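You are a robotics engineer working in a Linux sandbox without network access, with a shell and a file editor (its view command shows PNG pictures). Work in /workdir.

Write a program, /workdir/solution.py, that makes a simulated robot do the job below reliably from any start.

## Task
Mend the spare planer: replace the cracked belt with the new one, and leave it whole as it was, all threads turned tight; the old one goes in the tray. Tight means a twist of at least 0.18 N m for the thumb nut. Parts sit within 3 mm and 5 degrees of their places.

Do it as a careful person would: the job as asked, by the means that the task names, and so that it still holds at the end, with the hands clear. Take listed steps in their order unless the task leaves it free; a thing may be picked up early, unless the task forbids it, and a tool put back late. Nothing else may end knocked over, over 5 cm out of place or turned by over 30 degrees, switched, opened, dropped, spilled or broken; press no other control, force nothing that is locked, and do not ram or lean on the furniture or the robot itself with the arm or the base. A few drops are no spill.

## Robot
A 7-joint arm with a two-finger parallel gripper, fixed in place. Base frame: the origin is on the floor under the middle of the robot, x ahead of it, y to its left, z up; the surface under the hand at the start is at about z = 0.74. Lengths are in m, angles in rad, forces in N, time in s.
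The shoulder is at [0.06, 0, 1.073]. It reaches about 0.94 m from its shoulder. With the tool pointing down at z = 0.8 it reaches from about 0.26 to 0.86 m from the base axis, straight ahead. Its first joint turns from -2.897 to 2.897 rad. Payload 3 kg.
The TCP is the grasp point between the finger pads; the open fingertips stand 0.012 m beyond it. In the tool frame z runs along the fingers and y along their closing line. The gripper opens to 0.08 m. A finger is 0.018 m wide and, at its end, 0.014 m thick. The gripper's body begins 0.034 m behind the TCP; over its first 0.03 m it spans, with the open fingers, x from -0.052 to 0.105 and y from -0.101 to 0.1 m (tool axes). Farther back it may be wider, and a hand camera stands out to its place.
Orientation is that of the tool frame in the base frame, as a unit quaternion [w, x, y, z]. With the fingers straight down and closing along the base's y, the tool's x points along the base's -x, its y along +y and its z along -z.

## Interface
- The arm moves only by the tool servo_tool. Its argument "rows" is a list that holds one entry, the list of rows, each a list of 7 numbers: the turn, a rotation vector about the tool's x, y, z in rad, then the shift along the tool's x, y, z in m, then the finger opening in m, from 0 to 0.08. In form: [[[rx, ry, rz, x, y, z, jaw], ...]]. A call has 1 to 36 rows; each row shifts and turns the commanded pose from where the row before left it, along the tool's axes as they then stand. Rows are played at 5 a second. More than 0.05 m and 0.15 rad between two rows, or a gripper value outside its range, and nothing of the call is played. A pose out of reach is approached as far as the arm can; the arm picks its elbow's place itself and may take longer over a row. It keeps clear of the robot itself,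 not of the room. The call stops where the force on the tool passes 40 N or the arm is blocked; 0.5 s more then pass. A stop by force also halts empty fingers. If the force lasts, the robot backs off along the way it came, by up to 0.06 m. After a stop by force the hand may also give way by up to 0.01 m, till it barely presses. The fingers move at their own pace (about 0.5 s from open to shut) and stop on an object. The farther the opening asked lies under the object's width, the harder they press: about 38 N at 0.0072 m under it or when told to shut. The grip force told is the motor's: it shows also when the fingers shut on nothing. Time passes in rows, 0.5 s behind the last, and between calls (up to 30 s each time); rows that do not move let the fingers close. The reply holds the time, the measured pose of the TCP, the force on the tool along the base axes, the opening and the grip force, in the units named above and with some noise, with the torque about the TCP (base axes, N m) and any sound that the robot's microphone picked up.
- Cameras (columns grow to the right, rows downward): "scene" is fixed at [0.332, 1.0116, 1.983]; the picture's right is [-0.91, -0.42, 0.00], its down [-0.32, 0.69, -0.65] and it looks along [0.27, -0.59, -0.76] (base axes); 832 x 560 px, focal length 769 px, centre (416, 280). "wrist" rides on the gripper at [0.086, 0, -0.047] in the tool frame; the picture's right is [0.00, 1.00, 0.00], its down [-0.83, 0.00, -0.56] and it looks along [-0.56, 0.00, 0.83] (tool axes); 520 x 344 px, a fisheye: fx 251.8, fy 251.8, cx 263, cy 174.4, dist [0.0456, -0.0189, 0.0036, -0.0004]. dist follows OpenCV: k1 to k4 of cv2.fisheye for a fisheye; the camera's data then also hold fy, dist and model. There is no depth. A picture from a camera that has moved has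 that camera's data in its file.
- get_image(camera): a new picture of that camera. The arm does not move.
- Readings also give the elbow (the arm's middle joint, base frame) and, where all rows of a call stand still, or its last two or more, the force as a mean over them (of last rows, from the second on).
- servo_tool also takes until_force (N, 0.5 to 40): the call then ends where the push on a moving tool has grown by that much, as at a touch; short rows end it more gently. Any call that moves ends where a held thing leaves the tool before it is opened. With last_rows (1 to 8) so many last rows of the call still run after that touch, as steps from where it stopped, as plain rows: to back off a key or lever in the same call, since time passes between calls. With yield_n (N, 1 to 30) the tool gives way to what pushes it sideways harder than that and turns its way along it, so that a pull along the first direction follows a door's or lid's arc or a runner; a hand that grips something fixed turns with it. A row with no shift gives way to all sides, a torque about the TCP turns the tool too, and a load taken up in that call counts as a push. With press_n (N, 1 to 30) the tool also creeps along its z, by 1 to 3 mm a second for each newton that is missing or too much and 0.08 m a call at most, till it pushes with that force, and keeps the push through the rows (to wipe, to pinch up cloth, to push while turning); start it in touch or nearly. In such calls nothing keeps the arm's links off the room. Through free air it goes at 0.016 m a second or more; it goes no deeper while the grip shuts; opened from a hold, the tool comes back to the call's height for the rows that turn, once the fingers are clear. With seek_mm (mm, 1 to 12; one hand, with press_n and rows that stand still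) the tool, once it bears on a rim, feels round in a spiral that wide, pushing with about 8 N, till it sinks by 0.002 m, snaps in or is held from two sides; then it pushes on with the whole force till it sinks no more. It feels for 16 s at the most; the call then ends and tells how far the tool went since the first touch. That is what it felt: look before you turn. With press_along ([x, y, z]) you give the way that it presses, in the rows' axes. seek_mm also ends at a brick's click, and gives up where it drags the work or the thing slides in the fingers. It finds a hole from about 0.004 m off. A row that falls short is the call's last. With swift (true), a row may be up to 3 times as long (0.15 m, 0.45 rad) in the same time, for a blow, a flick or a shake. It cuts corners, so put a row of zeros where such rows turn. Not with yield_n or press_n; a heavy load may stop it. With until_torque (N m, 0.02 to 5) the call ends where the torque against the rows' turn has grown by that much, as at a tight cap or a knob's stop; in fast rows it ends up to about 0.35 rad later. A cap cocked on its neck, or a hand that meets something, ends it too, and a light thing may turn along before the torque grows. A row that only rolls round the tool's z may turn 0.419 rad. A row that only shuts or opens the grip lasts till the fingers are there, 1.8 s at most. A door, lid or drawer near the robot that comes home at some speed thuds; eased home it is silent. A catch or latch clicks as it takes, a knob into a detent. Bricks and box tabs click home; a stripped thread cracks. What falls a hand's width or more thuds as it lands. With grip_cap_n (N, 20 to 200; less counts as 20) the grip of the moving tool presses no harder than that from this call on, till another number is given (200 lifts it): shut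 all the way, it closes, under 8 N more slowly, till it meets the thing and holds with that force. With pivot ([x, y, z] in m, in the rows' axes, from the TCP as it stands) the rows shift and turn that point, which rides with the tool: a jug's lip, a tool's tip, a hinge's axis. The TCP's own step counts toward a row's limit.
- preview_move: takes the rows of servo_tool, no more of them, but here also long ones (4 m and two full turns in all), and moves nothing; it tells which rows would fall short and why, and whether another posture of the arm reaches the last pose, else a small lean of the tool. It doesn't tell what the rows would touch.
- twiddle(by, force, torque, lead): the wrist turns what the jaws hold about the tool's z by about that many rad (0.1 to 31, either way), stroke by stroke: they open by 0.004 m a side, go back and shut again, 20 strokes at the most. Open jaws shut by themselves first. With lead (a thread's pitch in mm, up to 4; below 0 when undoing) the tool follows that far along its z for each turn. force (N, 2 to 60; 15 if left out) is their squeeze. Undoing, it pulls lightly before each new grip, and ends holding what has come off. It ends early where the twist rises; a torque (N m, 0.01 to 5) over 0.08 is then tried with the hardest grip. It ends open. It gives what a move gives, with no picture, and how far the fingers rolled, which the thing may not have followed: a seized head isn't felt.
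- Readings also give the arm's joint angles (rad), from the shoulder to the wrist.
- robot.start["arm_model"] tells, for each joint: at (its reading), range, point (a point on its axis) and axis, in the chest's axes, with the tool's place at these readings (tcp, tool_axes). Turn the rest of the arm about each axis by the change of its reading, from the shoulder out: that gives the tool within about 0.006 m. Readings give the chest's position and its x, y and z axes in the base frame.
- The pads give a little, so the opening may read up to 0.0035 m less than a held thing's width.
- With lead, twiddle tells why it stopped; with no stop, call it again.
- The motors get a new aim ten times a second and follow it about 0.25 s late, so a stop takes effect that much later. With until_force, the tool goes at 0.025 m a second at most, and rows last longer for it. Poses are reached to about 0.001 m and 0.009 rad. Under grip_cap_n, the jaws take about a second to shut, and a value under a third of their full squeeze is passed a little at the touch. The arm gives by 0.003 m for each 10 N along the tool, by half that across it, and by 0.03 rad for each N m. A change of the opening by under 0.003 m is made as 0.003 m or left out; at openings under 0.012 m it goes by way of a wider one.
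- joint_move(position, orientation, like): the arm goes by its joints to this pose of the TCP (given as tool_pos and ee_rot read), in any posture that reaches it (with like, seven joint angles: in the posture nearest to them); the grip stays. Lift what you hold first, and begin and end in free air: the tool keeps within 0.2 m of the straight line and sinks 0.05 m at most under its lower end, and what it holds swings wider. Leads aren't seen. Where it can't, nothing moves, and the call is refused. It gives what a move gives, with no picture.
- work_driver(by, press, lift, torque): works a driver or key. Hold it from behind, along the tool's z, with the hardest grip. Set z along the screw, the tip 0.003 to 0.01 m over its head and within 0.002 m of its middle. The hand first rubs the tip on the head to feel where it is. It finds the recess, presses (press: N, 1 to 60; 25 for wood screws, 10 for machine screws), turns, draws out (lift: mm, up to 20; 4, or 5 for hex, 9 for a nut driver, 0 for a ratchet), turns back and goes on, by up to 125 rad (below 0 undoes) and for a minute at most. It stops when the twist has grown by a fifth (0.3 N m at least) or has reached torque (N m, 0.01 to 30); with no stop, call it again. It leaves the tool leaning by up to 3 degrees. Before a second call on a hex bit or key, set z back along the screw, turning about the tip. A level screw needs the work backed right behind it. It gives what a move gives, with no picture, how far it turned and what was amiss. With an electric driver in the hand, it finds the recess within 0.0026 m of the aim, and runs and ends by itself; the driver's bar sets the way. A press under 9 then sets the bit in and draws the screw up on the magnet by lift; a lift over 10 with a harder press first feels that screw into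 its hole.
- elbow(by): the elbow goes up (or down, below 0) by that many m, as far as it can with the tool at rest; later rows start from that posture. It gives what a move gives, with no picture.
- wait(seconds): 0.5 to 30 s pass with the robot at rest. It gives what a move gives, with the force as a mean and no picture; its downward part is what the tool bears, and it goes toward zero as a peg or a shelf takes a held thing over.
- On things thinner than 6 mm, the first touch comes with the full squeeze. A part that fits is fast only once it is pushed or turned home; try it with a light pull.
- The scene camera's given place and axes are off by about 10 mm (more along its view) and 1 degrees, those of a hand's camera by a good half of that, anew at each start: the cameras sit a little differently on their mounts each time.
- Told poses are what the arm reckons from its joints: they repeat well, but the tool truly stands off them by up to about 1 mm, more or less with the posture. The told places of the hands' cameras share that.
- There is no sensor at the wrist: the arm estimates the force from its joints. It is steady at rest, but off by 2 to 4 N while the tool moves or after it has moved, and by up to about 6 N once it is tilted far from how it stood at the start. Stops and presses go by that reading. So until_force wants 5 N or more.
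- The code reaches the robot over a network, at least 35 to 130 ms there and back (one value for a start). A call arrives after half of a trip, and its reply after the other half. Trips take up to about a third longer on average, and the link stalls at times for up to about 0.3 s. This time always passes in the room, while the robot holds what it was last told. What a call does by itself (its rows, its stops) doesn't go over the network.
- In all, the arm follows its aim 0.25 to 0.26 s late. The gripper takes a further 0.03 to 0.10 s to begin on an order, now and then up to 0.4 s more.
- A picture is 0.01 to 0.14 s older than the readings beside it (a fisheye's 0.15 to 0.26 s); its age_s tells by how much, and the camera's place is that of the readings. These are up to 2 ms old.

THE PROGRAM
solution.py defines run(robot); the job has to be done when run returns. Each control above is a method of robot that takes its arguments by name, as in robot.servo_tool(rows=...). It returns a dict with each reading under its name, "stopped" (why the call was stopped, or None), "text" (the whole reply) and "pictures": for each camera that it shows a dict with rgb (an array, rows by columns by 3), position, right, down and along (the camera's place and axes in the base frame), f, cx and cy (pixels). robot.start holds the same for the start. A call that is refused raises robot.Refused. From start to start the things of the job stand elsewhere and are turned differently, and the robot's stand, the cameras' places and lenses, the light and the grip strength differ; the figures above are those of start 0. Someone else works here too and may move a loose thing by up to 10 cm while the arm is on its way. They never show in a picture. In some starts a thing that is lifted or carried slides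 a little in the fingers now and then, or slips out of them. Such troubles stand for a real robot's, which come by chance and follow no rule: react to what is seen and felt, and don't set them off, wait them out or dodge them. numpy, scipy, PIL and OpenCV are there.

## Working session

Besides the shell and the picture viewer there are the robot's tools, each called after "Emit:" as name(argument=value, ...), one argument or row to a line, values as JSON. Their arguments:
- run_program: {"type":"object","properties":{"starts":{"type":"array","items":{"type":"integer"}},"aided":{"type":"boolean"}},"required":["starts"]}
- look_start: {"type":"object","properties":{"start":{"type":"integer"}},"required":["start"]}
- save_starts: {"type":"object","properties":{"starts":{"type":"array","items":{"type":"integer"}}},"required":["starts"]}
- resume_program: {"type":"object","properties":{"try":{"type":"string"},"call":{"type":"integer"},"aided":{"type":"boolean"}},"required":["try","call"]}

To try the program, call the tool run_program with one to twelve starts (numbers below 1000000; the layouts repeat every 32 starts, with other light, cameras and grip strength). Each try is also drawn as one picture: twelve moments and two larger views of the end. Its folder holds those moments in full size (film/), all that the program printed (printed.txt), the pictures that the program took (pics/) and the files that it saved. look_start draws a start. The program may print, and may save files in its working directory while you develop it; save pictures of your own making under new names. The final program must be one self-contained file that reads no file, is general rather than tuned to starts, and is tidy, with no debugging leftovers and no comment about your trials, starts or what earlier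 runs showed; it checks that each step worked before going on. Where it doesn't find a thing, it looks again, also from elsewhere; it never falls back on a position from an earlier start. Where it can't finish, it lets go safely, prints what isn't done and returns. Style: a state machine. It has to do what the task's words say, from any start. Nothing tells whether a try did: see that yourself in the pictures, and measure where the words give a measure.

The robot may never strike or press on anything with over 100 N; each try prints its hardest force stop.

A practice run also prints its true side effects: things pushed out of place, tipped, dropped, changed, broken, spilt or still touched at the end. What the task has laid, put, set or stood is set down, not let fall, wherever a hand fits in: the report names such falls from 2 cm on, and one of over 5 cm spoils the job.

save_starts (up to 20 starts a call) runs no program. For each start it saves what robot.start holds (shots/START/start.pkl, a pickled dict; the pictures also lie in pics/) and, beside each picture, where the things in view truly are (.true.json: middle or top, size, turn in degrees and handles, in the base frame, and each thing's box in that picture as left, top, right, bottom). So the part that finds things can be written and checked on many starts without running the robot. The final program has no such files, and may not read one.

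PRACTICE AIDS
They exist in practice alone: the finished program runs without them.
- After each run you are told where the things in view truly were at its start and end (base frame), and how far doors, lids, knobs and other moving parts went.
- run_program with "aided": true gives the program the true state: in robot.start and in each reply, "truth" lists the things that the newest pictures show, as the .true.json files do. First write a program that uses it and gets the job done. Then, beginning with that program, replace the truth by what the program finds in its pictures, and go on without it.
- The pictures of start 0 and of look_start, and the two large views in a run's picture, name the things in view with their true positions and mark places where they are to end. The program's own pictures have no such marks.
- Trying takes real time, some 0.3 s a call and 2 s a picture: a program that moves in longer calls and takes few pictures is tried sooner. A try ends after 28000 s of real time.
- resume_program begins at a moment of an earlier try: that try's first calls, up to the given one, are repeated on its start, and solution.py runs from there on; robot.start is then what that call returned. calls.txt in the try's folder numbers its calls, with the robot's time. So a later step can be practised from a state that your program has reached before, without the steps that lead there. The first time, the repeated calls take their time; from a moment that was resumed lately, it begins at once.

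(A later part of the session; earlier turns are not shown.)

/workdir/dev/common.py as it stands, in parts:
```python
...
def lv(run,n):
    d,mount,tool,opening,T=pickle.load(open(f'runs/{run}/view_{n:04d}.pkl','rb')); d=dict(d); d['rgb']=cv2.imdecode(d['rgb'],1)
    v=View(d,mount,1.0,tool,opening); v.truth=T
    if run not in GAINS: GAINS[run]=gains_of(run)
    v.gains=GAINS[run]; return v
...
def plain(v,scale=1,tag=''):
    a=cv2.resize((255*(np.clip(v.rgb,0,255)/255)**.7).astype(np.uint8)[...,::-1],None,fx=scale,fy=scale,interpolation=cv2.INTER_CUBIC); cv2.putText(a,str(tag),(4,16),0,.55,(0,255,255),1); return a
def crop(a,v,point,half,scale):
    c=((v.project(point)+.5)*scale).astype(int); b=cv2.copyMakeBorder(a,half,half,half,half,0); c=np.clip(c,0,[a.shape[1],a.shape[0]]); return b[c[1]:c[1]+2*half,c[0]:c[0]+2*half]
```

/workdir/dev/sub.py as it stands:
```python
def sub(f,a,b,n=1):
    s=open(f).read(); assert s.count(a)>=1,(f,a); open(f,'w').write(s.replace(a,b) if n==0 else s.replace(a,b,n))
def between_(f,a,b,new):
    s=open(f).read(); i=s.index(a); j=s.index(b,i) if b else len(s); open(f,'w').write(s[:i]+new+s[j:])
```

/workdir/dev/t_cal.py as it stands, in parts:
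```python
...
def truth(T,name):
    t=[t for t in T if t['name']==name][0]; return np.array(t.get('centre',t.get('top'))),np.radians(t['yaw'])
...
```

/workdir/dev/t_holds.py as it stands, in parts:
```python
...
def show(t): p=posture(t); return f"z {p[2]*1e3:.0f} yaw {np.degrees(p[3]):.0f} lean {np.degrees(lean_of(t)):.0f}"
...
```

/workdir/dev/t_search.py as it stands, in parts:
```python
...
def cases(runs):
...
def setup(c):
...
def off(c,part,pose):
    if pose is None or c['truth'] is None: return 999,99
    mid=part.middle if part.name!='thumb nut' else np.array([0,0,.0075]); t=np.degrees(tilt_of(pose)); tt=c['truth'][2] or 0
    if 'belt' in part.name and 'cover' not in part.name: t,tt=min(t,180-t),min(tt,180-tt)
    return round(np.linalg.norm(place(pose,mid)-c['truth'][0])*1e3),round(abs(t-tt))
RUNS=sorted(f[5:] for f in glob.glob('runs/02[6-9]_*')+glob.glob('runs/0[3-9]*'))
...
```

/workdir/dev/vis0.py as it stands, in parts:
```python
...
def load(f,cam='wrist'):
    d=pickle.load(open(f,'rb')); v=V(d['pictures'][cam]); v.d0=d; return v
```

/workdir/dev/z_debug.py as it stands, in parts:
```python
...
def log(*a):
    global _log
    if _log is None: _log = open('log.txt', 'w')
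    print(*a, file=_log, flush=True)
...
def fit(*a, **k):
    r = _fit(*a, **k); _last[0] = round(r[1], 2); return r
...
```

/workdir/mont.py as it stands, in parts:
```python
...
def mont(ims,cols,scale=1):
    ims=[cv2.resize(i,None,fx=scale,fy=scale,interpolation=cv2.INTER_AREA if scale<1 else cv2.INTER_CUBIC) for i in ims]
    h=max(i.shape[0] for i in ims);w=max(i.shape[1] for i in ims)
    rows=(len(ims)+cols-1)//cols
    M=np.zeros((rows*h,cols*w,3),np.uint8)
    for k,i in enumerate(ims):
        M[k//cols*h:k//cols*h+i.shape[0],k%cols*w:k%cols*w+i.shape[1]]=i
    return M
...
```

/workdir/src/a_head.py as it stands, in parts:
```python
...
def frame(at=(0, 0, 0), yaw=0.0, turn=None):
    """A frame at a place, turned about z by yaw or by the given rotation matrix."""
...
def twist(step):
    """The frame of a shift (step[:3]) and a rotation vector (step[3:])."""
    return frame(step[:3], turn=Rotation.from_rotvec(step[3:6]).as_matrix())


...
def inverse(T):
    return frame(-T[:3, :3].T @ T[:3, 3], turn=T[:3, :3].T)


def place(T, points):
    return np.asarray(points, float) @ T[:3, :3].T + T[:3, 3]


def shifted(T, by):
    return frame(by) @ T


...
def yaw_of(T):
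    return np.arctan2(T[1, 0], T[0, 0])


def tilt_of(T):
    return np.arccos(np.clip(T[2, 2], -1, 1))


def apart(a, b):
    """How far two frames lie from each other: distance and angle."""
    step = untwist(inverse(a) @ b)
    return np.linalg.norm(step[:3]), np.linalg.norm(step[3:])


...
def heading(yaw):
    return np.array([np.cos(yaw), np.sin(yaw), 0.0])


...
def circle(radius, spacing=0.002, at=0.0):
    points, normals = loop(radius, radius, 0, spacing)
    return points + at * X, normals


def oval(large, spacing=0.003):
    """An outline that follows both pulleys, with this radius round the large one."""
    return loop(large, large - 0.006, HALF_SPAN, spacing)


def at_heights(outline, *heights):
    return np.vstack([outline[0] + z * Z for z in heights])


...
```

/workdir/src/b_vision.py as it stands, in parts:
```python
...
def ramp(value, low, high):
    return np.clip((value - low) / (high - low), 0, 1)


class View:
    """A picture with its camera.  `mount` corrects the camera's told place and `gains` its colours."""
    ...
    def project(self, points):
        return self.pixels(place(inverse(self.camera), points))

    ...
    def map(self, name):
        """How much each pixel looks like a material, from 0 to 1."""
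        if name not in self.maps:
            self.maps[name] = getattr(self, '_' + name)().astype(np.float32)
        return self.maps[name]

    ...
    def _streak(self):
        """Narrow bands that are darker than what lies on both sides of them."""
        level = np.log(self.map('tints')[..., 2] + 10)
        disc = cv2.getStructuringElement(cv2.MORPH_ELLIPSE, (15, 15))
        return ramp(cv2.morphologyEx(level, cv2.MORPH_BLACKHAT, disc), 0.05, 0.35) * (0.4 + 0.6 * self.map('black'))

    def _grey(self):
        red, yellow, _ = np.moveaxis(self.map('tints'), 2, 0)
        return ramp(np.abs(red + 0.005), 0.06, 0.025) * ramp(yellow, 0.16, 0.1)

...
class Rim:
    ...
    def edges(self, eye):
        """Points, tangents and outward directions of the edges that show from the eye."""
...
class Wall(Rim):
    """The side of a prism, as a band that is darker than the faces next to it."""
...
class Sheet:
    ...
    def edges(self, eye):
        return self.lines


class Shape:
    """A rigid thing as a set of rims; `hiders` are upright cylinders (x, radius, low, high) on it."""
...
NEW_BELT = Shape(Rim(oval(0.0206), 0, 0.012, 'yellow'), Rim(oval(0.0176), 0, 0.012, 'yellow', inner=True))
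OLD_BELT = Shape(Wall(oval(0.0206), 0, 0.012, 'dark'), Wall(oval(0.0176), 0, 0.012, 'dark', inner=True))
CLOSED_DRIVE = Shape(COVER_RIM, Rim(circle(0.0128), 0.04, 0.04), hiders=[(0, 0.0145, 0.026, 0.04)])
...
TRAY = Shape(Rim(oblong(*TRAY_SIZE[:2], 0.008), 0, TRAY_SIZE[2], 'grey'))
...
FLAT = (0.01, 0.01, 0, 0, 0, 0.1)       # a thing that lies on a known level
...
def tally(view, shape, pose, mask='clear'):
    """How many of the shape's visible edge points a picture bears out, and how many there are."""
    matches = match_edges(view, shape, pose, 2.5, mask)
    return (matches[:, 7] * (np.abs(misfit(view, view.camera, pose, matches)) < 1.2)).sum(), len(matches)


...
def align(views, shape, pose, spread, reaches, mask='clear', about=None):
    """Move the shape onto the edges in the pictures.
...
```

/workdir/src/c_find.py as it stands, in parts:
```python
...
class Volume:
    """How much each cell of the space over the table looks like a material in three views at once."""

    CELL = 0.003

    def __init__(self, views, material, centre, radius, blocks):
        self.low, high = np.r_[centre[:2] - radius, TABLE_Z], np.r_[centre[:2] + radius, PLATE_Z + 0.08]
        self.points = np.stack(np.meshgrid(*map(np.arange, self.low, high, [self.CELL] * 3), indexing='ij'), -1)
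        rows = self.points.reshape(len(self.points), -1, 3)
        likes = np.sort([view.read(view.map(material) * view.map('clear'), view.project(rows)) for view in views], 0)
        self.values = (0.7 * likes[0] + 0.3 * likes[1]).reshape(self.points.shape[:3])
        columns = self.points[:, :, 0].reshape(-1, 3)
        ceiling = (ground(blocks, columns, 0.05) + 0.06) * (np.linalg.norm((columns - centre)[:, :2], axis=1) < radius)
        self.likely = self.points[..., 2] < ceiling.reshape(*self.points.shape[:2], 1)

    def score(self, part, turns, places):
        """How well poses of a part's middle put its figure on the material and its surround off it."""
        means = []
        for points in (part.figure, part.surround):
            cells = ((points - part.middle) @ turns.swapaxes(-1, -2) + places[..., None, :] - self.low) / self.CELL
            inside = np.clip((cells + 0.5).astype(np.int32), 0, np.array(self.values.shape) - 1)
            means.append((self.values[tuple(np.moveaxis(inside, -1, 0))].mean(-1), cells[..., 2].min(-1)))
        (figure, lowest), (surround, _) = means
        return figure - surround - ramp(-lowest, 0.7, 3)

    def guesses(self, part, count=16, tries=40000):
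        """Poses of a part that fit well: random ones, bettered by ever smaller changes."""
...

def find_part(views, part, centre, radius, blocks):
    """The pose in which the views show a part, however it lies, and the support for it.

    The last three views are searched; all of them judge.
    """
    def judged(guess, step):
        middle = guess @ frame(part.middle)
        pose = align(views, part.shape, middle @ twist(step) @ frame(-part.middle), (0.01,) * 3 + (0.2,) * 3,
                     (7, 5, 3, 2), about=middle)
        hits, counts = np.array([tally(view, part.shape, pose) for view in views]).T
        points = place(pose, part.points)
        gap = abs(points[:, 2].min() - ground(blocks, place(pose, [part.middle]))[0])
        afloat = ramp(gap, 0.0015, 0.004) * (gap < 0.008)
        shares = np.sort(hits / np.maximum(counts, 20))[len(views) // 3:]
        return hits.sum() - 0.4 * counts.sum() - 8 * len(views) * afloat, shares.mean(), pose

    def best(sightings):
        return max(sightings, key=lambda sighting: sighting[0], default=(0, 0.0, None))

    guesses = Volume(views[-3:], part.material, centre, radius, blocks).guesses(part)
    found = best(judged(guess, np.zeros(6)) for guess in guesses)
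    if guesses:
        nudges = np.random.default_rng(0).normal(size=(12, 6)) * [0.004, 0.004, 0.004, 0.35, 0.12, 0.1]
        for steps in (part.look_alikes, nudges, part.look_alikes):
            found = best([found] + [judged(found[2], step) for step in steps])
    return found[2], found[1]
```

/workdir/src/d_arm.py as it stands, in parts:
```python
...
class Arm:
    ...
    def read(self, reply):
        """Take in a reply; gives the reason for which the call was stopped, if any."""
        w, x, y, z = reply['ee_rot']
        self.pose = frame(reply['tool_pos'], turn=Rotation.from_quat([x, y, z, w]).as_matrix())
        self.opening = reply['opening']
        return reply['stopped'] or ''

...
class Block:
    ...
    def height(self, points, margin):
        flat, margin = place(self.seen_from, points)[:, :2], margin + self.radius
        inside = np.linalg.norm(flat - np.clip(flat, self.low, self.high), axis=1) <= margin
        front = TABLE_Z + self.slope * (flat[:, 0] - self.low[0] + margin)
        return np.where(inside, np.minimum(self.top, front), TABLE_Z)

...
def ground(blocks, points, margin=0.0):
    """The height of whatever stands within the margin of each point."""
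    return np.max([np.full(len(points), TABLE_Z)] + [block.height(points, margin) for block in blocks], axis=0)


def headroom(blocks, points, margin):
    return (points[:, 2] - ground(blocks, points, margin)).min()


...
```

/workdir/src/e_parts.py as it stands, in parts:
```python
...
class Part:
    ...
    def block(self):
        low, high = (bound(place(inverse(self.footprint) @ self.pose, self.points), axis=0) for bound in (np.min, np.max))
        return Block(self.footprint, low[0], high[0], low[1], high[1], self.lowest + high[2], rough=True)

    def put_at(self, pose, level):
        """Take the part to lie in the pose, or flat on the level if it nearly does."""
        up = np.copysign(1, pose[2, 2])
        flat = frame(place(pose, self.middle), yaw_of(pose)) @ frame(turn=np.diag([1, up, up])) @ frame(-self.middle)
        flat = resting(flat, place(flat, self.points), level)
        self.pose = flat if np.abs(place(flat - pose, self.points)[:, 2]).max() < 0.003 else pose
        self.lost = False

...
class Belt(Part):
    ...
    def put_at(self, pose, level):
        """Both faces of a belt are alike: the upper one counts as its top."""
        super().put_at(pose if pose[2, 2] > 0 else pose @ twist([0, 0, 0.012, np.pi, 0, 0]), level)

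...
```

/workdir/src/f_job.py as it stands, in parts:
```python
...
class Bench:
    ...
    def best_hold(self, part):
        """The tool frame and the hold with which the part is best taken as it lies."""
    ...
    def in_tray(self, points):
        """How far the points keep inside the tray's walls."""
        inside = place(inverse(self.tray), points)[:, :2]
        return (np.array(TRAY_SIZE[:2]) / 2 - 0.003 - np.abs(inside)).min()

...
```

View /workdir/v/a.png

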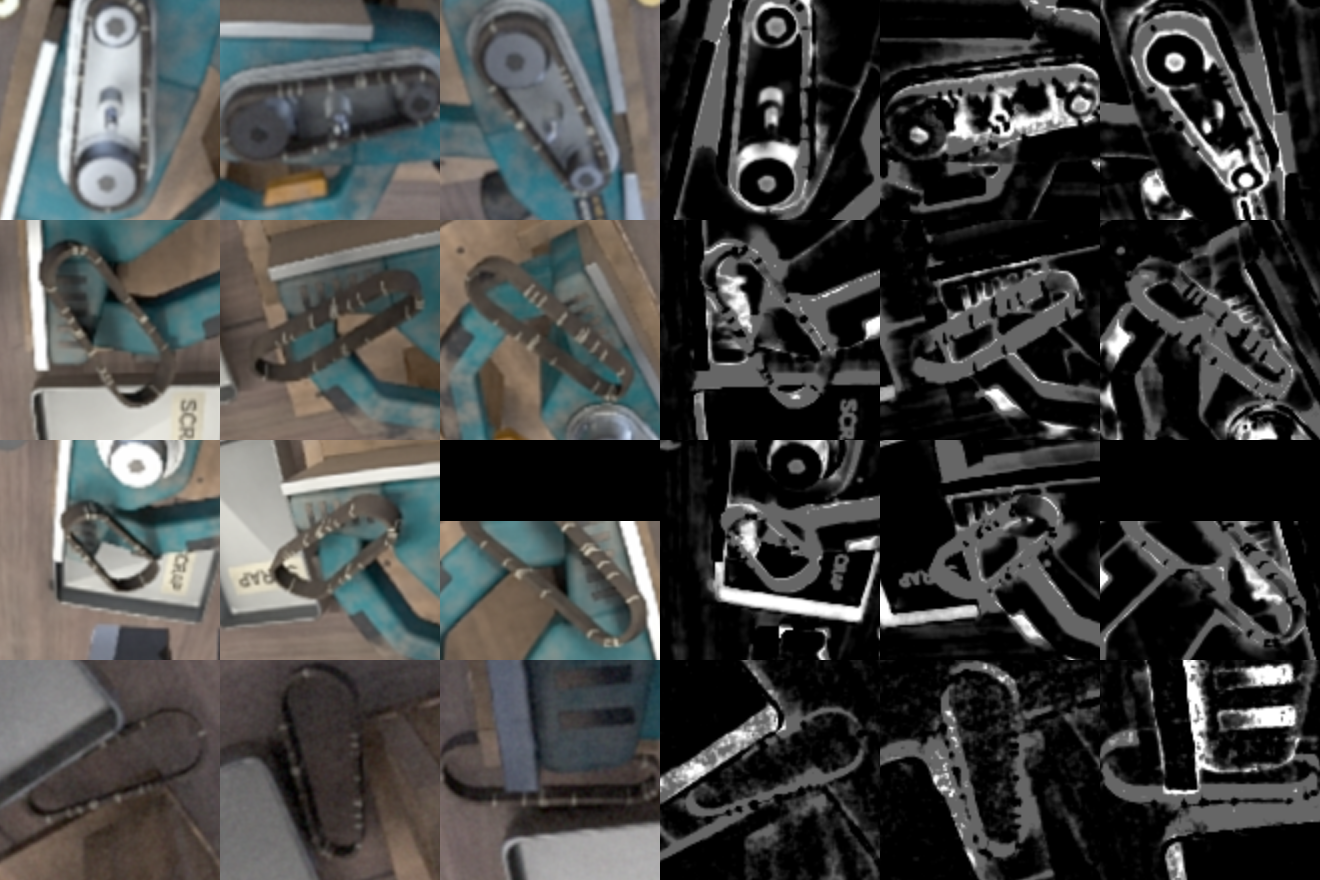

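```bash
cd /workdir && cat > dev/t_s2.py <<'EOF'
exec(open('dev/t_search.py').read().split("if __name__=='__main__':\n    name")[0])
C=cases(RUNS); P={}
for i in (14,22,23,56,74,75,76,87,88,102,103,109):
    c=C[i]; b,part,fx,pt,vs=setup(c); cen,yaw,tilt=c['truth']; best=(0,None)
    for d in (range(0,360,30) if tilt else [0]):
      for dy in ((-10,0,10) if tilt else [0]):
        T=twist(np.r_[cen,np.radians(tilt or 0)*heading(np.radians(d))])@frame(yaw=np.radians(yaw+180+dy))@frame(-part.middle)
        T,bk=fit(vs[:3],part.shape,T,(.002,)*3+(.05,)*3,(5,3,2),about=T@frame(part.middle))
        if bk>best[0]: best=bk,T
    T=P[i]=best[1]; out=[]
    for v in vs[:3]:
        px=v.project(place(T,at_heights(oval(.019,.004),.006)))[None]; t=v.read(v.map('tints'),px)[0][v.read(v.map('clear'),px)[0]>.9]
        if len(t): out.append(f"r {np.percentile(t[:,0],[20,50,80]).round(2)} y {np.percentile(t[:,1],[20,50,80]).round(2)} b {np.median(t[:,2]):.0f}")
    print(i,round(best[0],2),off(c,part,T),out[1],'|',out[0])
pickle.dump(P,open('dev/old_poses.pkl','wb'))
EOF
python3 dev/t_s2.py
```

```text
14 0.92 (2, 1) r [0.02 0.03 0.05] y [0.02 0.04 0.05] b 28 | r [0.02 0.03 0.04] y [0.02 0.03 0.04] b 54
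22 0.68 (1, 4) r [0.02 0.04 0.05] y [-0.01  0.01  0.02] b 36 | r [0.   0.01 0.04] y [0.01 0.01 0.03] b 68
23 0.63 (2, 3) r [0.02 0.04 0.05] y [0.01 0.03 0.04] b 45 | r [0.01 0.02 0.03] y [0.01 0.02 0.03] b 64
56 0.8 (1, 0) r [0.01 0.02 0.04] y [-0.02  0.    0.01] b 29 | r [-0.02  0.01  0.03] y [-0.02 -0.    0.02] b 50
74 0.45 (1, 0) r [0.04 0.06 0.07] y [0.03 0.04 0.05] b 32 | r [0.03 0.05 0.05] y [0.04 0.04 0.05] b 51
75 0.46 (0, 1) r [0.05 0.06 0.07] y [0.04 0.04 0.06] b 36 | r [0.04 0.07 0.09] y [-0.    0.04  0.06] b 15
76 0.66 (2, 1) r [0.04 0.05 0.06] y [0.04 0.04 0.05] b 58 | r [0.01 0.03 0.05] y [0.03 0.04 0.05] b 44
87 0.67 (1, 1) r [0.04 0.06 0.09] y [0.   0.03 0.05] b 19 | r [0.01 0.06 0.07] y [0.   0.04 0.07] b 31
88 0.73 (1, 0) r [0.04 0.05 0.07] y [0.02 0.04 0.05] b 37 | r [0.   0.05 0.08] y [-0.01  0.02  0.06] b 26
102 0.64 (2, 1) r [0.02 0.03 0.05] y [-0.02  0.    0.02] b 36 | r [0.02 0.03 0.05] y [-0.02  0.01  0.02] b 45
103 0.68 (2, 3) r [0.02 0.04 0.05] y [-0.    0.01  0.02] b 42 | r [0.01 0.02 0.04] y [-0.01  0.01  0.02] b 60
109 0.84 (2, 1) r [0.01 0.02 0.04] y [-0.02  0.01  0.03] b 38 | r [0.05 0.06 0.07] y [0.03 0.06 0.08] b 34
```

```bash
cd /workdir && cat > dev/t_s3.py <<'EOF'
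exec(open('dev/t_search.py').read().split("if __name__=='__main__':\n    name")[0])
C=cases(RUNS); P=pickle.load(open('dev/old_poses.pkl','rb'))
def disc(n): return cv2.getStructuringElement(cv2.MORPH_ELLIPSE,(n,n))
def mk(size,op,lo,hi,hue):
    def f(self):
        red,yellow,bright=np.moveaxis(self.map('tints'),2,0); level=np.log(bright+10)
        if op: level=cv2.morphologyEx(level,cv2.MORPH_OPEN,disc(op))
        m=ramp(cv2.morphologyEx(level,cv2.MORPH_BLACKHAT,disc(size)),lo,hi)
        if hue: m=m*(0.2+0.8*ramp(np.hypot(red-.035,yellow-.025),.11,.05))*ramp(bright,130,80)
        return m
    return f
V={'old':View._streak,'15':mk(15,0,.05,.35,1),'15o':mk(15,3,.05,.3,1),'21o':mk(21,3,.05,.3,1),'21o5':mk(21,5,.05,.3,1),'15o.2':mk(15,3,.04,.2,1),'15o.5':mk(15,3,.05,.5,1)}
for k in sys.argv[1:]:
    View._streak=V[k]; out=[]
    for i in (22,23,74,75,76,87,88,102,103):
        c=C[i]; b,part,fx,pt,vs=setup(c); vol=Volume(vs[:3],'streak',pt,.18,fx); G=vol.guesses(part,40); T=P[i]
        sc=lambda T:vol.score(part,T[:3,:3],place(T,part.middle))
        near=[j for j,g in enumerate(G) if np.linalg.norm(place(g,part.middle)-place(T,part.middle))<.012 and abs(g[:3,2]@T[:3,2])>.94 and abs(g[:3,0]@T[:3,0])>.97]
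        out.append(f"{i}:{near[0] if near else '-'}({sc(T):.2f}/{sc(G[0]):.2f})")
    print(k,*out,flush=True)
EOF
python3 dev/t_s3.py old 15 15o 21o > /tmp/a.txt & python3 dev/t_s3.py 21o5 15o.2 15o.5 > /tmp/b.txt; wait; cat /tmp/a.txt /tmp/b.txt
```

```text
old 22:0(0.24/0.28) 23:0(0.27/0.30) 74:-(0.16/0.29) 75:-(0.01/0.30) 76:-(0.12/0.21) 87:-(0.12/0.37) 88:-(0.15/0.30) 102:0(0.19/0.26) 103:0(0.29/0.24)
15 22:0(0.47/0.53) 23:0(0.63/0.69) 74:0(0.46/0.50) 75:-(0.01/0.42) 76:0(0.36/0.38) 87:-(0.22/0.37) 88:2(0.32/0.40) 102:0(0.40/0.58) 103:0(0.61/0.67)
15o 22:0(0.48/0.54) 23:0(0.64/0.66) 74:0(0.46/0.47) 75:-(0.01/0.42) 76:0(0.37/0.39) 87:-(0.22/0.38) 88:6(0.28/0.38) 102:0(0.40/0.57) 103:0(0.61/0.60)
21o 22:0(0.48/0.54) 23:0(0.65/0.66) 74:0(0.60/0.59) 75:-(0.02/0.44) 76:0(0.44/0.47) 87:-(0.21/0.38) 88:8(0.34/0.41) 102:0(0.41/0.55) 103:0(0.62/0.67)
21o5 22:0(0.48/0.55) 23:0(0.65/0.60) 74:0(0.50/0.50) 75:-(0.02/0.41) 76:-(0.41/0.38) 87:-(0.21/0.40) 88:2(0.29/0.42) 102:0(0.42/0.58) 103:0(0.61/0.65)
15o.2 22:0(0.49/0.55) 23:0(0.66/0.63) 74:0(0.55/0.51) 75:-(0.01/0.41) 76:2(0.42/0.47) 87:25(0.24/0.44) 88:0(0.33/0.41) 102:0(0.43/0.63) 103:0(0.63/0.68)
15o.5 22:0(0.42/0.47) 23:0(0.55/0.54) 74:4(0.31/0.38) 75:-(0.01/0.40) 76:4(0.29/0.36) 87:-(0.18/0.35) 88:10(0.21/0.40) 102:0(0.35/0.47) 103:0(0.53/0.59)
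```

```bash
cd /workdir && python3 - <<'EOF'
exec(open('dev/sub.py').read())
between_('src/b_vision.py','    def _streak(self):','    def _grey(self):','''    def _streak(self):
        """Narrow bands of dull rubber that are darker than what lies on both sides of them."""
        red, yellow, bright = np.moveaxis(self.map('tints'), 2, 0)
        speck, band = (cv2.getStructuringElement(cv2.MORPH_ELLIPSE, (size, size)) for size in (3, 21))
        level = cv2.morphologyEx(np.log(bright + 10), cv2.MORPH_OPEN, speck)
        dull = (0.2 + 0.8 * ramp(np.hypot(red - 0.035, yellow - 0.025), 0.11, 0.05)) * ramp(bright, 130, 80)
        return ramp(cv2.morphologyEx(level, cv2.MORPH_BLACKHAT, band), 0.05, 0.3) * dull

''')
EOF
cat > dev/t_s4.py <<'EOF'
exec(open('dev/t_search.py').read().split("if __name__=='__main__':\n    name")[0])
C=cases(RUNS); P=pickle.load(open('dev/old_poses.pkl','rb'))
def mk(k,hue):
    def f(self):
        red,yellow,bright=np.moveaxis(self.map('tints'),2,0)
        m=np.maximum(np.log(200)-np.log(bright+10),0)/k
        if hue: m=m+hue*ramp(np.hypot(red-.035,yellow-.025),.16,.04)
        return m
    return f
V={'dark':View._dark,'.75':mk(.75,0),'.75h':mk(.75,.4),'1.1h':mk(1.1,.4),'streak':View._streak}
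for k in sys.argv[1:]:
    View._dark=V[k]; out=[]
    for i in (22,23,74,76,87,88,102,  77,78,79,80,89,90,91):
        c=C[i]; b,part,fx,pt,vs=setup(c); pose,bk=find_part(vs[:3],part,pt,.18,fx); o=off(c,part,pose)
        s=f"{i}:{'OK' if o[0]<5 and o[1]<10 else 'x'} {bk:.2f}"
        if i in (22,23,102): pose,bk=find_part(vs,part,c['truth'][0],.08,fx); s+=f"/{bk:.2f}"
        out.append(s)
    print(k,*out,flush=True)
EOF
python3 dev/t_s4.py dark .75 streak > /tmp/a.txt & python3 dev/t_s4.py .75h 1.1h > /tmp/b.txt; wait; cat /tmp/a.txt /tmp/b.txt
```

```text
dark 22:OK 0.71/0.63 23:OK 0.70/0.60 74:x 0.99 76:OK 0.73 87:x 0.75 88:OK 0.77 102:OK 0.69/0.68 77:x 0.96 78:x 0.54 79:x 0.42 80:x 0.26 89:x 0.61 90:x 0.80 91:x 0.38
.75 22:OK 0.77/0.71 23:OK 0.73/0.69 74:x 0.53 76:OK 0.79 87:x 0.77 88:OK 0.86 102:OK 0.73/0.76 77:x 0.40 78:x 0.57 79:x 0.43 80:x 0.30 89:x 0.57 90:x 0.83 91:x 0.39
streak 22:OK 0.60/0.54 23:x 0.62/0.52 74:OK 0.63 76:OK 0.68 87:x 0.54 88:OK 0.69 102:OK 0.63/0.55 77:x 0.38 78:x 0.59 79:x 0.44 80:x 0.36 89:x 0.65 90:x 0.80 91:x 0.18
.75h 22:OK 0.78/0.72 23:OK 0.68/0.69 74:OK 0.61 76:OK 0.80 87:x 0.77 88:OK 0.86 102:OK 0.74/0.74 77:x 0.80 78:x 0.57 79:x 0.44 80:x 0.36 89:x 0.57 90:x 0.82 91:x 0.37
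1.1h 22:OK 0.77/0.69 23:OK 0.72/0.68 74:OK 0.58 76:OK 0.80 87:x 0.76 88:OK 0.84 102:OK 0.72/0.72 77:x 0.96 78:x 0.56 79:x 0.43 80:x 0.27 89:x 0.62 90:x 0.80 91:x 0.35
```

```bash
cd /workdir && cat > dev/t_s5.py <<'EOF'
exec(open('dev/t_search.py').read().split("if __name__=='__main__':\n    name")[0])
C=cases(RUNS); ims=[]
for i in map(int,sys.argv[1:]):
    c=C[i]; b,part,fx,pt,vs=setup(c); pose,bk=find_part(vs[:3],part,pt,.18,fx)
    if len(vs)>3 and part is b.nut: pose,bk=find_part(vs,part,place(pose,part.middle),.08,fx); vs=vs[3:]
    print(i,round(bk,2),(place(inverse(b.cradle)@pose,part.middle)*1e3).round(),np.degrees(tilt_of(pose)).round(),[tuple(np.round(tally(v,part.shape,pose))) for v in vs[:3]])
    for v in vs[:3]:
        a=plain(v,2)
        for rim,e in part.shape.edges(place(inverse(pose),v.eye)):
            for p in v.project(place(pose,e[:,:3])): cv2.circle(a,tuple(((p+.5)*2).astype(int)),1,(0,0,255),-1)
        ims.append(crop(a,v,place(pose,part.middle),100,2).copy())
cv2.imwrite('v/a.png',mont(ims,6))
EOF
python3 - <<'EOF'
exec(open('dev/t_search.py').read().split("if __name__=='__main__':\n    name")[0])
print([(i,c['run'][4:],c['was']) for i,c in enumerate(cases(RUNS)) if c['name']=='thumb nut' and .45<c['was']<.72])
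EOF
python3 dev/t_s5.py 74 77 87 90 50 68
```

```text
[(50, 'start3', 0.67), (68, 'start5', 0.68), (70, 'start5', 0.5), (71, 'start5', 0.5)]
74 0.99 [ 115. -294.    8.] 64.0 [(46.0, 129.0), (127.0, 127.0), (126.0, 128.0)]
77 0.96 [ 113. -292.   11.] 66.0 [(43.0, 97.0), (119.0, 128.0), (124.0, 125.0)]
87 0.75 [ 113. -283.   13.] 58.0 [(79.0, 126.0), (27.0, 73.0), (109.0, 125.0)]
90 0.8 [ 112. -289.   13.] 61.0 [(21.0, 88.0), (79.0, 125.0), (123.0, 127.0)]
50 0.68 [ 88. -11. 111.] 98.0 [(34.0, 54.0), (18.0, 72.0), (11.0, 54.0)]
68 0.67 [ 88. -13. 113.] 94.0 [(29.0, 54.0), (29.0, 72.0), (28.0, 54.0)]
```

View /workdir/v/a.png

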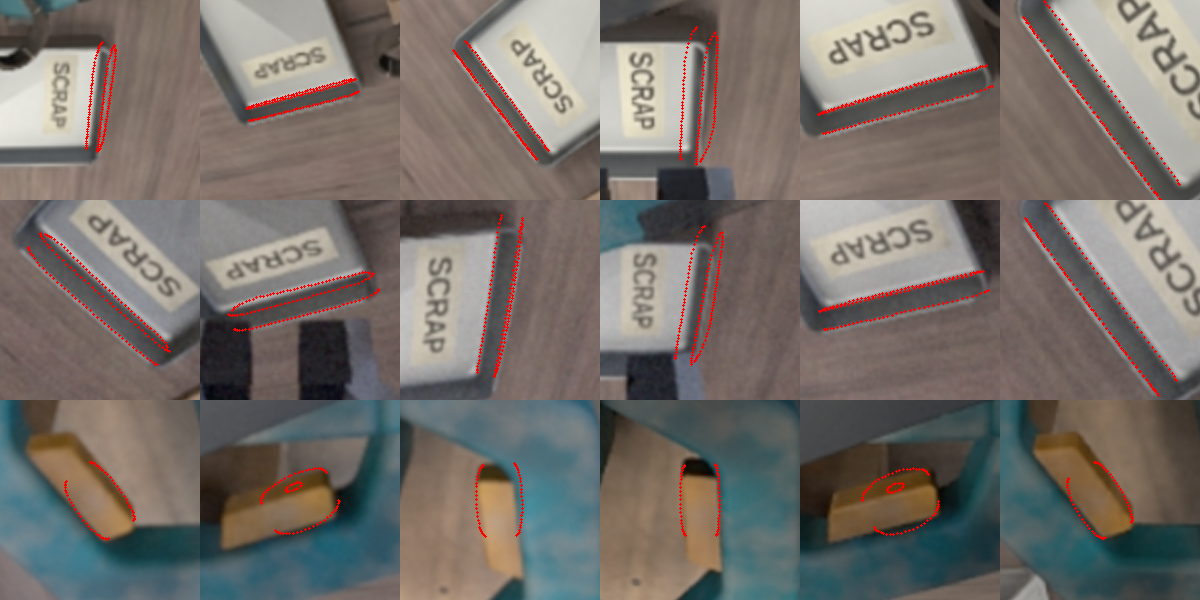

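```bash
cd /workdir && python3 - <<'EOF'
exec(open('dev/sub.py').read())
f='src/b_vision.py'
between_(f,'    def _streak(self):','    def _grey(self):','''    def _dull(self):
        red, yellow, _ = np.moveaxis(self.map('tints'), 2, 0)
        return ramp(np.hypot(red - 0.035, yellow - 0.025), 0.13, 0.045)

    def _rubber(self):
        """Not bounded by 1, so that an edge between two dark things shows as well."""
        return np.maximum(np.log(200 / (self.map('tints')[..., 2] + 10)), 0) / 0.75 + 0.4 * self.map('dull')

    def _streak(self):
        """Narrow dull bands that are darker than what lies on both sides of them."""
        bright = self.map('tints')[..., 2]
        speck, band = (cv2.getStructuringElement(cv2.MORPH_ELLIPSE, (size, size)) for size in (3, 21))
        depth = cv2.morphologyEx(cv2.morphologyEx(np.log(bright + 10), cv2.MORPH_OPEN, speck), cv2.MORPH_BLACKHAT, band)
        return ramp(depth, 0.05, 0.3) * (0.2 + 0.8 * self.map('dull')) * ramp(bright, 130, 80)

''')
sub(f,"OLD_BELT = Shape(Wall(oval(0.0206), 0, 0.012, 'dark'), Wall(oval(0.0176), 0, 0.012, 'dark', inner=True))","OLD_BELT = Shape(Wall(oval(0.0206), 0, 0.012, 'rubber'), Wall(oval(0.0176), 0, 0.012, 'rubber', inner=True))")
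f='src/c_find.py'
sub(f,'''    """How much each cell of the space over the table looks like a material in three views at once."""''','''    """How much each cell of the space over the table looks like a material in three views at once.

    What lies inside the blocks belongs to them, as the planer's brass-coloured trigger does.
    """''')
between_(f,"        self.values = (0.7","    def score",'''        columns = self.points[:, :, 0].reshape(-1, 3)
        floor = np.max([block.height(columns, 0.002) - 0.025 * block.rough for block in blocks], axis=0)
        ceiling = (ground(blocks, columns, 0.05) + 0.06) * (np.linalg.norm((columns - centre)[:, :2], axis=1) < radius)
        heights = self.points[..., 2]
        floor, ceiling = (level.reshape(*heights.shape[:2], 1) for level in (floor, ceiling))
        self.values = (0.7 * likes[0] + 0.3 * likes[1]).reshape(heights.shape) * (heights >= floor)
        self.likely = heights < ceiling

''')
EOF
python3 dev/t_search.py "cracked belt" all > /tmp/a.txt & python3 dev/t_search.py "thumb nut" all > /tmp/b.txt; wait; grep -v ' 0\.[0-3][0-9] was' /tmp/a.txt /tmp/b.txt -h | cut -c1-100
```

```text
14 26_start7 136 + far (2, 1) 0.98 near (1, 1) 0.96 was 0.95 [  31. -271.   10.] 0 3s
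22 27_start0 163 + far (1, 4) 0.78 near (1, 0) 0.72 was 0.63 [  1.  -4. 167.] 0 3s
23 27_start0 181 + far (1, 5) 0.70 near (1, 2) 0.69 was 0.57 [  1.  -4. 167.] 0 3s
24 27_start0 199 - far (175, 6) 0.41 near (178, 4) 0.43 was 0.39   4s
26 27_start0 235 - far (327, 23) 0.55 near (249, 53) 0.45 was 0.35   4s
28 27_start0 271 - far (212, 3) 0.43 was 0.0   2s
30 27_start0 298 - far (499, 2) 0.56 near (501, 2) 0.40 was 0.27   3s
32 27_start0 336 - far (520, 27) 0.45 was 0.0   1s
56 27_start3 201 + far (1, 0) 0.89 near (1, 0) 0.90 was 0.85 [ -15. -108.  170.] 13 3s
65 27_start4 136 - far (999, 99) 0.84 near (999, 99) 0.85 was 0.8   3s
76 27_start5 280 + far (2, 1) 0.81 near (2, 1) 0.82 was 0.28 [   2. -131.  155.] 30 4s
79 27_start5 334 - far (199, 26) 0.44 near (183, 26) 0.45 was 0.46   4s
80 27_start5 352 - far (362, 26) 0.34 near (413, 20) 0.41 was 0.42   4s
84 27_start5 425 - far (607, 4) 0.48 was 0.0   2s
87 27_start6 132 + far (1, 0) 0.91 near (1, 0) 0.85 was 0.33 [ -38. -202.   12.] 20 3s
88 27_start6 150 + far (1, 0) 0.85 was 0.0 [ -38. -202.   12.] 20 2s
89 27_start6 159 - far (1, 0) 0.94 near (1, 0) 0.91 was 0.37   4s
90 27_start6 177 - far (174, 41) 0.81 was 0.0   2s
92 27_start6 204 - far (174, 15) 0.47 near (170, 16) 0.42 was 0.16   4s
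95 27_start6 249 - far (427, 20) 0.50 was 0.0   2s
96 27_start6 258 - far (427, 19) 0.54 was 0.0   2s
98 27_start6 618 - far (1, 0) 0.81 near (1, 0) 0.85 was 0.65   4s
102 27_start8 166 + far (2, 1) 0.74 near (1, 1) 0.75 was 0.68 [  1.  -3. 167.] 0 4s
103 27_start8 184 + far (2, 3) 0.80 near (1, 0) 0.77 was 0.7 [  1.  -3. 167.] 0 3s
109 27_start9 138 + far (1, 1) 0.90 near (1, 0) 0.91 was 0.86 [ -53. -281.   32.] 23 4s
1 26_start2 76 + far (2, 5) 0.93 near (1, 1) 0.89 was 0.89 [-136.  -25.    7.] 0 4s
5 26_start2 296 + far (1, 2) 0.89 near (1, 2) 0.92 was 0.92 [-136.  -25.    7.] 0 4s
12 26_start7 77 + far (2, 1) 0.95 near (1, 1) 0.95 was 0.95 [-164.  -10.    7.] 0 4s
18 26_start7 334 + far (2, 6) 0.91 near (2, 1) 0.94 was 0.94 [-164.  -10.    7.] 0 4s
20 27_start0 77 + far (2, 6) 0.89 near (2, 2) 0.87 was 0.87 [-84.  -3.   7.] 0 4s
50 27_start3 86 - far (446, 7) 0.74 near (455, 6) 0.62 was 0.67   4s
54 27_start3 140 + far (5, 0) 0.74 near (1, 1) 0.77 was 0.73 [-290.  198.   12.] 90 4s
61 27_start3 437 + far (1, 2) 0.84 near (1, 1) 0.82 was 0.82 [-244.  107.   12.] 90 4s
62 27_start3 476 + far (2, 2) 0.89 near (2, 1) 0.93 was 0.93 [-166.  -10.    7.] 0 4s
64 27_start4 77 + far (1, 2) 0.99 near (1, 1) 0.96 was 0.96 [-103.   -7.    7.] 0 4s
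68 27_start5 95 - far (462, 101) 0.79 near (462, 95) 0.65 was 0.68   4s
69 27_start5 113 - far (524, 125) 0.86 was 0.0   1s
70 27_start5 122 - far (538, 97) 0.51 near (576, 143) 0.50 was 0.5   4s
71 27_start5 140 - far (575, 155) 0.52 near (576, 162) 0.48 was 0.5   5s
72 27_start5 158 + far (2, 3) 1.00 near (1, 1) 1.00 was 1.0 [-326. -184.    7.] 0 4s
100 27_start8 75 + far (1, 1) 0.85 near (1, 1) 0.97 was 0.96 [  0.  -0. 194.] 0 4s
106 27_start8 362 + far (1, 3) 0.96 near (1, 1) 0.95 was 0.94 [-134.   -6.    7.] 0 4s
112 27_start9 318 + far (2, 2) 0.90 near (1, 1) 0.92 was 0.92 [-100.   -5.    7.] 0 4s
```

```bash
cd /workdir && python3 - <<'EOF'
exec(open('dev/sub.py').read())
f='src/c_find.py'
sub(f,"        floor = np.max([block.height(columns, 0.002) - 0.025 * block.rough for block in blocks], axis=0)\n","        floor = bedrock(blocks, columns, 0.002)\n")
between_(f,"def find_part(",None,'''def find_part(views, part, centre, radius, blocks):
    """The pose in which the views show a part, however it lies, and the support for it.

    The last three views are searched; all of them judge.
    """
    def judged(guess, step):
        middle = guess @ frame(part.middle)
        pose = align(views, part.shape, middle @ twist(step) @ frame(-part.middle), (0.01,) * 3 + (0.2,) * 3,
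                     (7, 5, 3, 2), about=middle)
        figure = place(pose, part.figure)
        if (figure[:, 2] < bedrock(blocks, figure) - 0.003).mean() > 0.25:
            return -np.inf, 0.0, pose
        hits, counts = np.array([tally(view, part.shape, pose) for view in views]).T
        gap = abs(place(pose, part.points)[:, 2].min() - ground(blocks, place(pose, [part.middle]))[0])
        afloat = ramp(gap, 0.0015, 0.004) * (gap < 0.008)
        shares = np.sort(hits / np.maximum(counts, 20))[len(views) // 3:]
        return hits.sum() - 0.4 * counts.sum() - 8 * len(views) * afloat, shares.mean(), pose

    def bettered(found):
        for steps in (part.look_alikes, NUDGES, part.look_alikes):
            found = max([found] + [judged(found[2], step) for step in steps], key=merit)
        return found

    def merit(sighting):
        return sighting[0]

    guesses, leaders = Volume(views[-3:], part.material, centre, radius, blocks).guesses(part), []
    for found in sorted((judged(guess, np.zeros(6)) for guess in guesses), key=merit, reverse=True):
        if found[1] > 0.25 and all(apart(found[2], other[2])[0] > 0.03 for other in leaders):
            leaders.append(found)
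    _, backed, pose = max(map(bettered, leaders[:2]), key=merit, default=(0, 0.0, None))
    return pose, backed
''')
sub(f,"def find_part(","NUDGES = np.random.default_rng(0).normal(size=(12, 6)) * [0.004, 0.004, 0.004, 0.35, 0.12, 0.1]\n\n\ndef find_part(")
sub('src/d_arm.py','def headroom(','''def bedrock(blocks, points, margin=0.0):
    """The height under which no part is to be had at each point; rough blocks have hollows near their tops."""
    return np.max([block.height(points, margin) - 0.025 * block.rough for block in blocks], axis=0)


def headroom(''')
EOF
python3 dev/t_search.py "cracked belt" all > /tmp/a.txt & (python3 dev/t_search.py "thumb nut" all;python3 dev/t_search.py "belt cover" all;python3 dev/t_search.py "new belt" all) > /tmp/b.txt; wait; cat /tmp/a.txt /tmp/b.txt | grep -E ' \+ | 0\.[5-9][0-9] was' | grep -vE 'near \([012], [0-5]\) (0\.[89]|1)' | cut -c1-100
```

```text
22 27_start0 163 + far (1, 4) 0.78 near (1, 0) 0.72 was 0.63 [  1.  -4. 167.] 0 4s
23 27_start0 181 + far (1, 5) 0.70 near (1, 2) 0.69 was 0.57 [  1.  -4. 167.] 0 5s
28 27_start0 271 - far (348, 1) 0.50 was 0.0   2s
65 27_start4 136 - far (999, 99) 0.84 near (999, 99) 0.85 was 0.8   6s
74 27_start5 244 + far (1, 2) 0.60 near (999, 99) 0.00 was 0.15 [   2. -131.  155.] 30 3s
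75 27_start5 262 + far (243, 17) 0.59 near (239, 13) 0.36 was 0.32 [   2. -131.  155.] 30 5s
82 27_start5 389 - far (393, 30) 0.53 near (393, 30) 0.52 was 0.09   5s
88 27_start6 150 + far (1, 0) 0.85 was 0.0 [ -38. -202.   12.] 20 2s
95 27_start6 249 - far (427, 20) 0.50 was 0.0   2s
96 27_start6 258 - far (427, 19) 0.54 was 0.0   2s
97 27_start6 267 - far (722, 39) 0.51 was 0.0   3s
102 27_start8 166 + far (2, 1) 0.74 near (1, 1) 0.75 was 0.68 [  1.  -3. 167.] 0 5s
103 27_start8 184 + far (2, 3) 0.80 near (1, 0) 0.77 was 0.7 [  1.  -3. 167.] 0 5s
54 27_start3 140 + far (5, 0) 0.74 near (1, 1) 0.77 was 0.73 [-290.  198.   12.] 90 5s
69 27_start5 113 - far (522, 127) 0.81 was 0.0   3s
70 27_start5 122 - far (538, 97) 0.51 near (576, 143) 0.50 was 0.5   8s
35 27_start1 102 - far (1082, 154) 0.56 near (1146, 32) 0.52 was 0.19   4s
37 27_start1 138 - far (1057, 61) 0.51 near (1143, 144) 0.51 was 0.27   4s
39 27_start1 174 - far (1138, 8) 0.53 near (1139, 9) 0.51 was 0.39   5s
40 27_start1 192 - far (1140, 10) 0.59 near (1139, 10) 0.56 was 0.52   5s
46 27_start1 297 - far (1139, 9) 0.56 near (1140, 9) 0.53 was 0.52   5s
15 26_start7 192 + far (56, 0) 0.82 near (56, 1) 0.88 was 0.88 [-164.   73.    6.] 0 5s
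33 27_start0 385 + far (6, 1) 0.78 near (1, 0) 0.79 was 0.71 [-89. 118.  18.] 90 5s
58 27_start3 281 + far (61, 1) 0.90 near (61, 1) 0.92 was 0.92 [-170.  120.    6.] 0 5s
```

```bash
cd /workdir
python3 dev/t_s5.py 69 65 33 54; cat > dev/t_s6.py <<'EOF'
exec(open('dev/t_search.py').read().split("if __name__=='__main__':\n    name")[0])
C=cases(RUNS); out={}
for i in (65,33,76,87):
    c=C[i]; b,part,fx,pt,vs=setup(c); pose,bk=find_part(vs[:3],part,pt,.18,fx); pose,bk=find_part(vs,part,place(pose,part.middle),.08,fx)
    part.put_at(pose,ground(fx,place(pose,[part.middle]))[0]); out[i]=(c,part.pose)
    print(i,(place(inverse(b.cradle),part.centre)*1e3).round(),np.degrees([yaw_of(inverse(b.cradle)@part.pose),tilt_of(part.pose)]).round(),part.lowest,b.in_tray(place(part.pose,part.points)),(inverse(b.cradle)@b.tray)[:2,3],np.degrees(yaw_of(inverse(b.cradle)@b.tray)))
    try: t,h=b.best_hold(part); print('   ',show(t),h.cost,h.width)
    except Trouble as e: print('   ',e)
pickle.dump(out,open('dev/hard.pkl','wb'))
EOF
python3 dev/t_s6.py
```

```text
69 0.81 [ 14. 210.   1.] 127.0 [(0.0, 0.0), (50.0, 54.0), (14.0, 17.0)]
65 0.84 [  -2. -256.   11.] 4.0 [(140.0, 161.0), (85.0, 104.0), (108.0, 158.0)]
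33 0.78 [-85. 117.  13.] 89.0 [(33.0, 134.0), (126.0, 165.0), (136.0, 169.0)]
54 0.77 [-289.  200.   12.] 89.0 [(36.0, 72.0), (67.0, 72.0), (44.0, 54.0)]
65 [  -5. -255.   10.] [-174.    0.] 0.744 -0.004945892186238504 [ 0.03021884 -0.29364337] 1.6251850499634102
    there is no way for the hand to get there
33 [-88. 118.  18.] [59. 90.] 0.7403948785510343 -0.40563455980549573 [ 0.02745881 -0.29362362] 1.8244826639042837
    there is no way for the hand to get there
76 [   4. -132.  154.] [118.  29.] 0.8657007428906819 -0.15158198144517324 [ 0.03069053 -0.29326268] 1.6575870093745062
    z 917 yaw -15 lean 22 1.2781592375248139 (0.0007, 0.009)
87 [ -38. -202.   12.] [-9. 20.] 0.7398505541754012 -0.057502074053322944 [ 0.03064907 -0.29163389] 1.7826547479931845
    there is no way for the hand to get there
```

View /workdir/v/a.png

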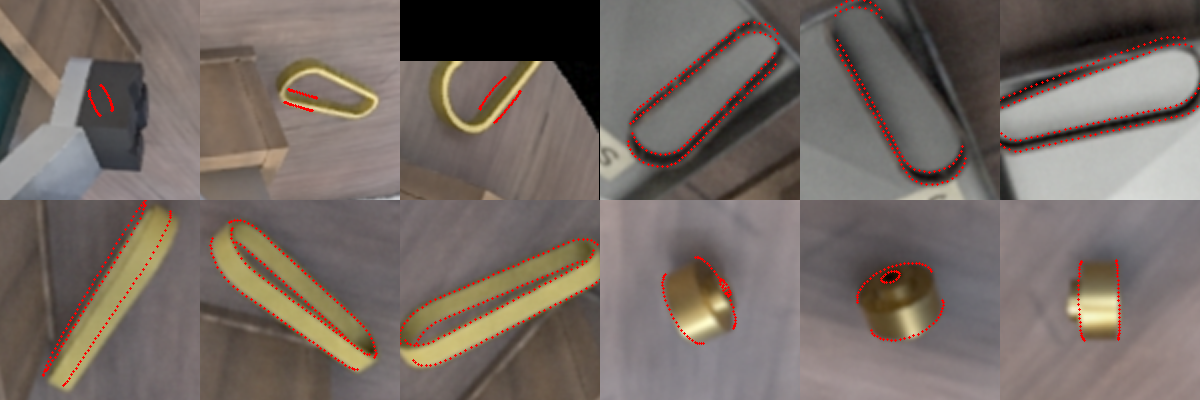

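```bash
cd /workdir && cat > dev/t_tray.py <<'EOF'
import re
exec(open('dev/t_holds.py').read().split("if __name__")[0])
for run in sorted(f[5:] for f in glob.glob('runs/02[267]_*')):
    L=open(f'runs/{run}/log.txt').read().split('\n'); st=None; pic=None; out=[]; trays=[]
    for l in L:
        if l.startswith('==='): st=l.split()[1]
        m=re.match(r'  #(\d+) pic',l)
        if m: pic=int(m[1])
        m=re.match(r'> find_tray \[([-\d.]+) ([-\d.]+) ([-\d.]+) yaw ([-\d.]+)',l)
        if m: trays.append(frame(np.array([float(m[k]) for k in (1,2,3)])/1e3,np.radians(float(m[4]))))
        if st=='scrap_old_belt' and l.startswith('> inspect'):
            v=lv(run,pic); T,bk=fit([v],TRAY,trays[0],FLAT,(12,8,5,3,2,2)); tt=[t for n,t in v.truth.items() if 'tray' in n]
            e=lambda T:((T[:2,3]-tt[0]['centre'][:2])*1e3).round().astype(int) if tt else None
            F=[round(fit([v],TRAY,shifted(trays[0],d),FLAT,(12,8,5,3,2,2))[1],2) for d in (.04*X,-.04*X,.04*Y,-.04*Y)]
            print(run[4:],round(bk,2),e(T),'first',e(trays[0]),'last',e(trays[-1]),F); break
EOF
python3 dev/t_tray.py
```

```text
start15 0.42 [-5 -1] first [6 0] last [4 0] [0.26, 0.21, 0.06, 0.2]
start17 0.71 [-2  1] first [ 5 -1] last [ 1 -1] [0.55, 0.43, 0.11, 0.24]
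start18 0.5 [1 1] first [0 1] last [3 1] [0.33, 0.38, 0.19, 0.19]
start19 0.42 [ 2 -1] first [8 0] last [ 5 -1] [0.22, 0.35, 0.23, 0.16]
start22 0.54 [-2  2] first [0 1] last [0 1] [0.44, 0.32, 0.19, 0.15]
start23 0.57 [-1  1] first [7 1] last [4 1] [0.4, 0.33, 0.18, 0.08]
start24 0.53 [-3  0] first [-1  1] last [-1  2] [0.05, 0.06, 0.09, 0.04]
start25 0.63 [0 0] first [4 1] last [-1  0] [0.32, 0.45, 0.15, 0.23]
start26 0.43 [1 3] first [5 5] last [3 3] [0.09, 0.04, 0.16, 0.04]
start27 0.47 [2 0] first [2 1] last [1 0] [0.04, 0.08, 0.1, 0.01]
start2 0.38 [5 8] first [5 6] last [3 4] [0.0, 0.06, 0.06, 0.0]
start30 0.77 [2 0] first [5 0] last [2 0] [0.42, 0.48, 0.23, 0.08]
start7 0.42 [7 1] first [5 0] last [2 0] [0.32, 0.43, 0.12, 0.21]
start0 0.43 [1 0] first [7 1] last [3 0] [0.29, 0.42, 0.02, 0.14]
start3 0.5 [3 2] first [6 1] last [3 1] [0.38, 0.31, 0.06, 0.13]
start8 0.52 [2 1] first [6 1] last [3 1] [0.18, 0.34, 0.25, 0.2]
start9 0.5 [ 2 -3] first [ 4 -6] last [ 3 -5] [0.03, 0.05, 0.1, 0.08]
```

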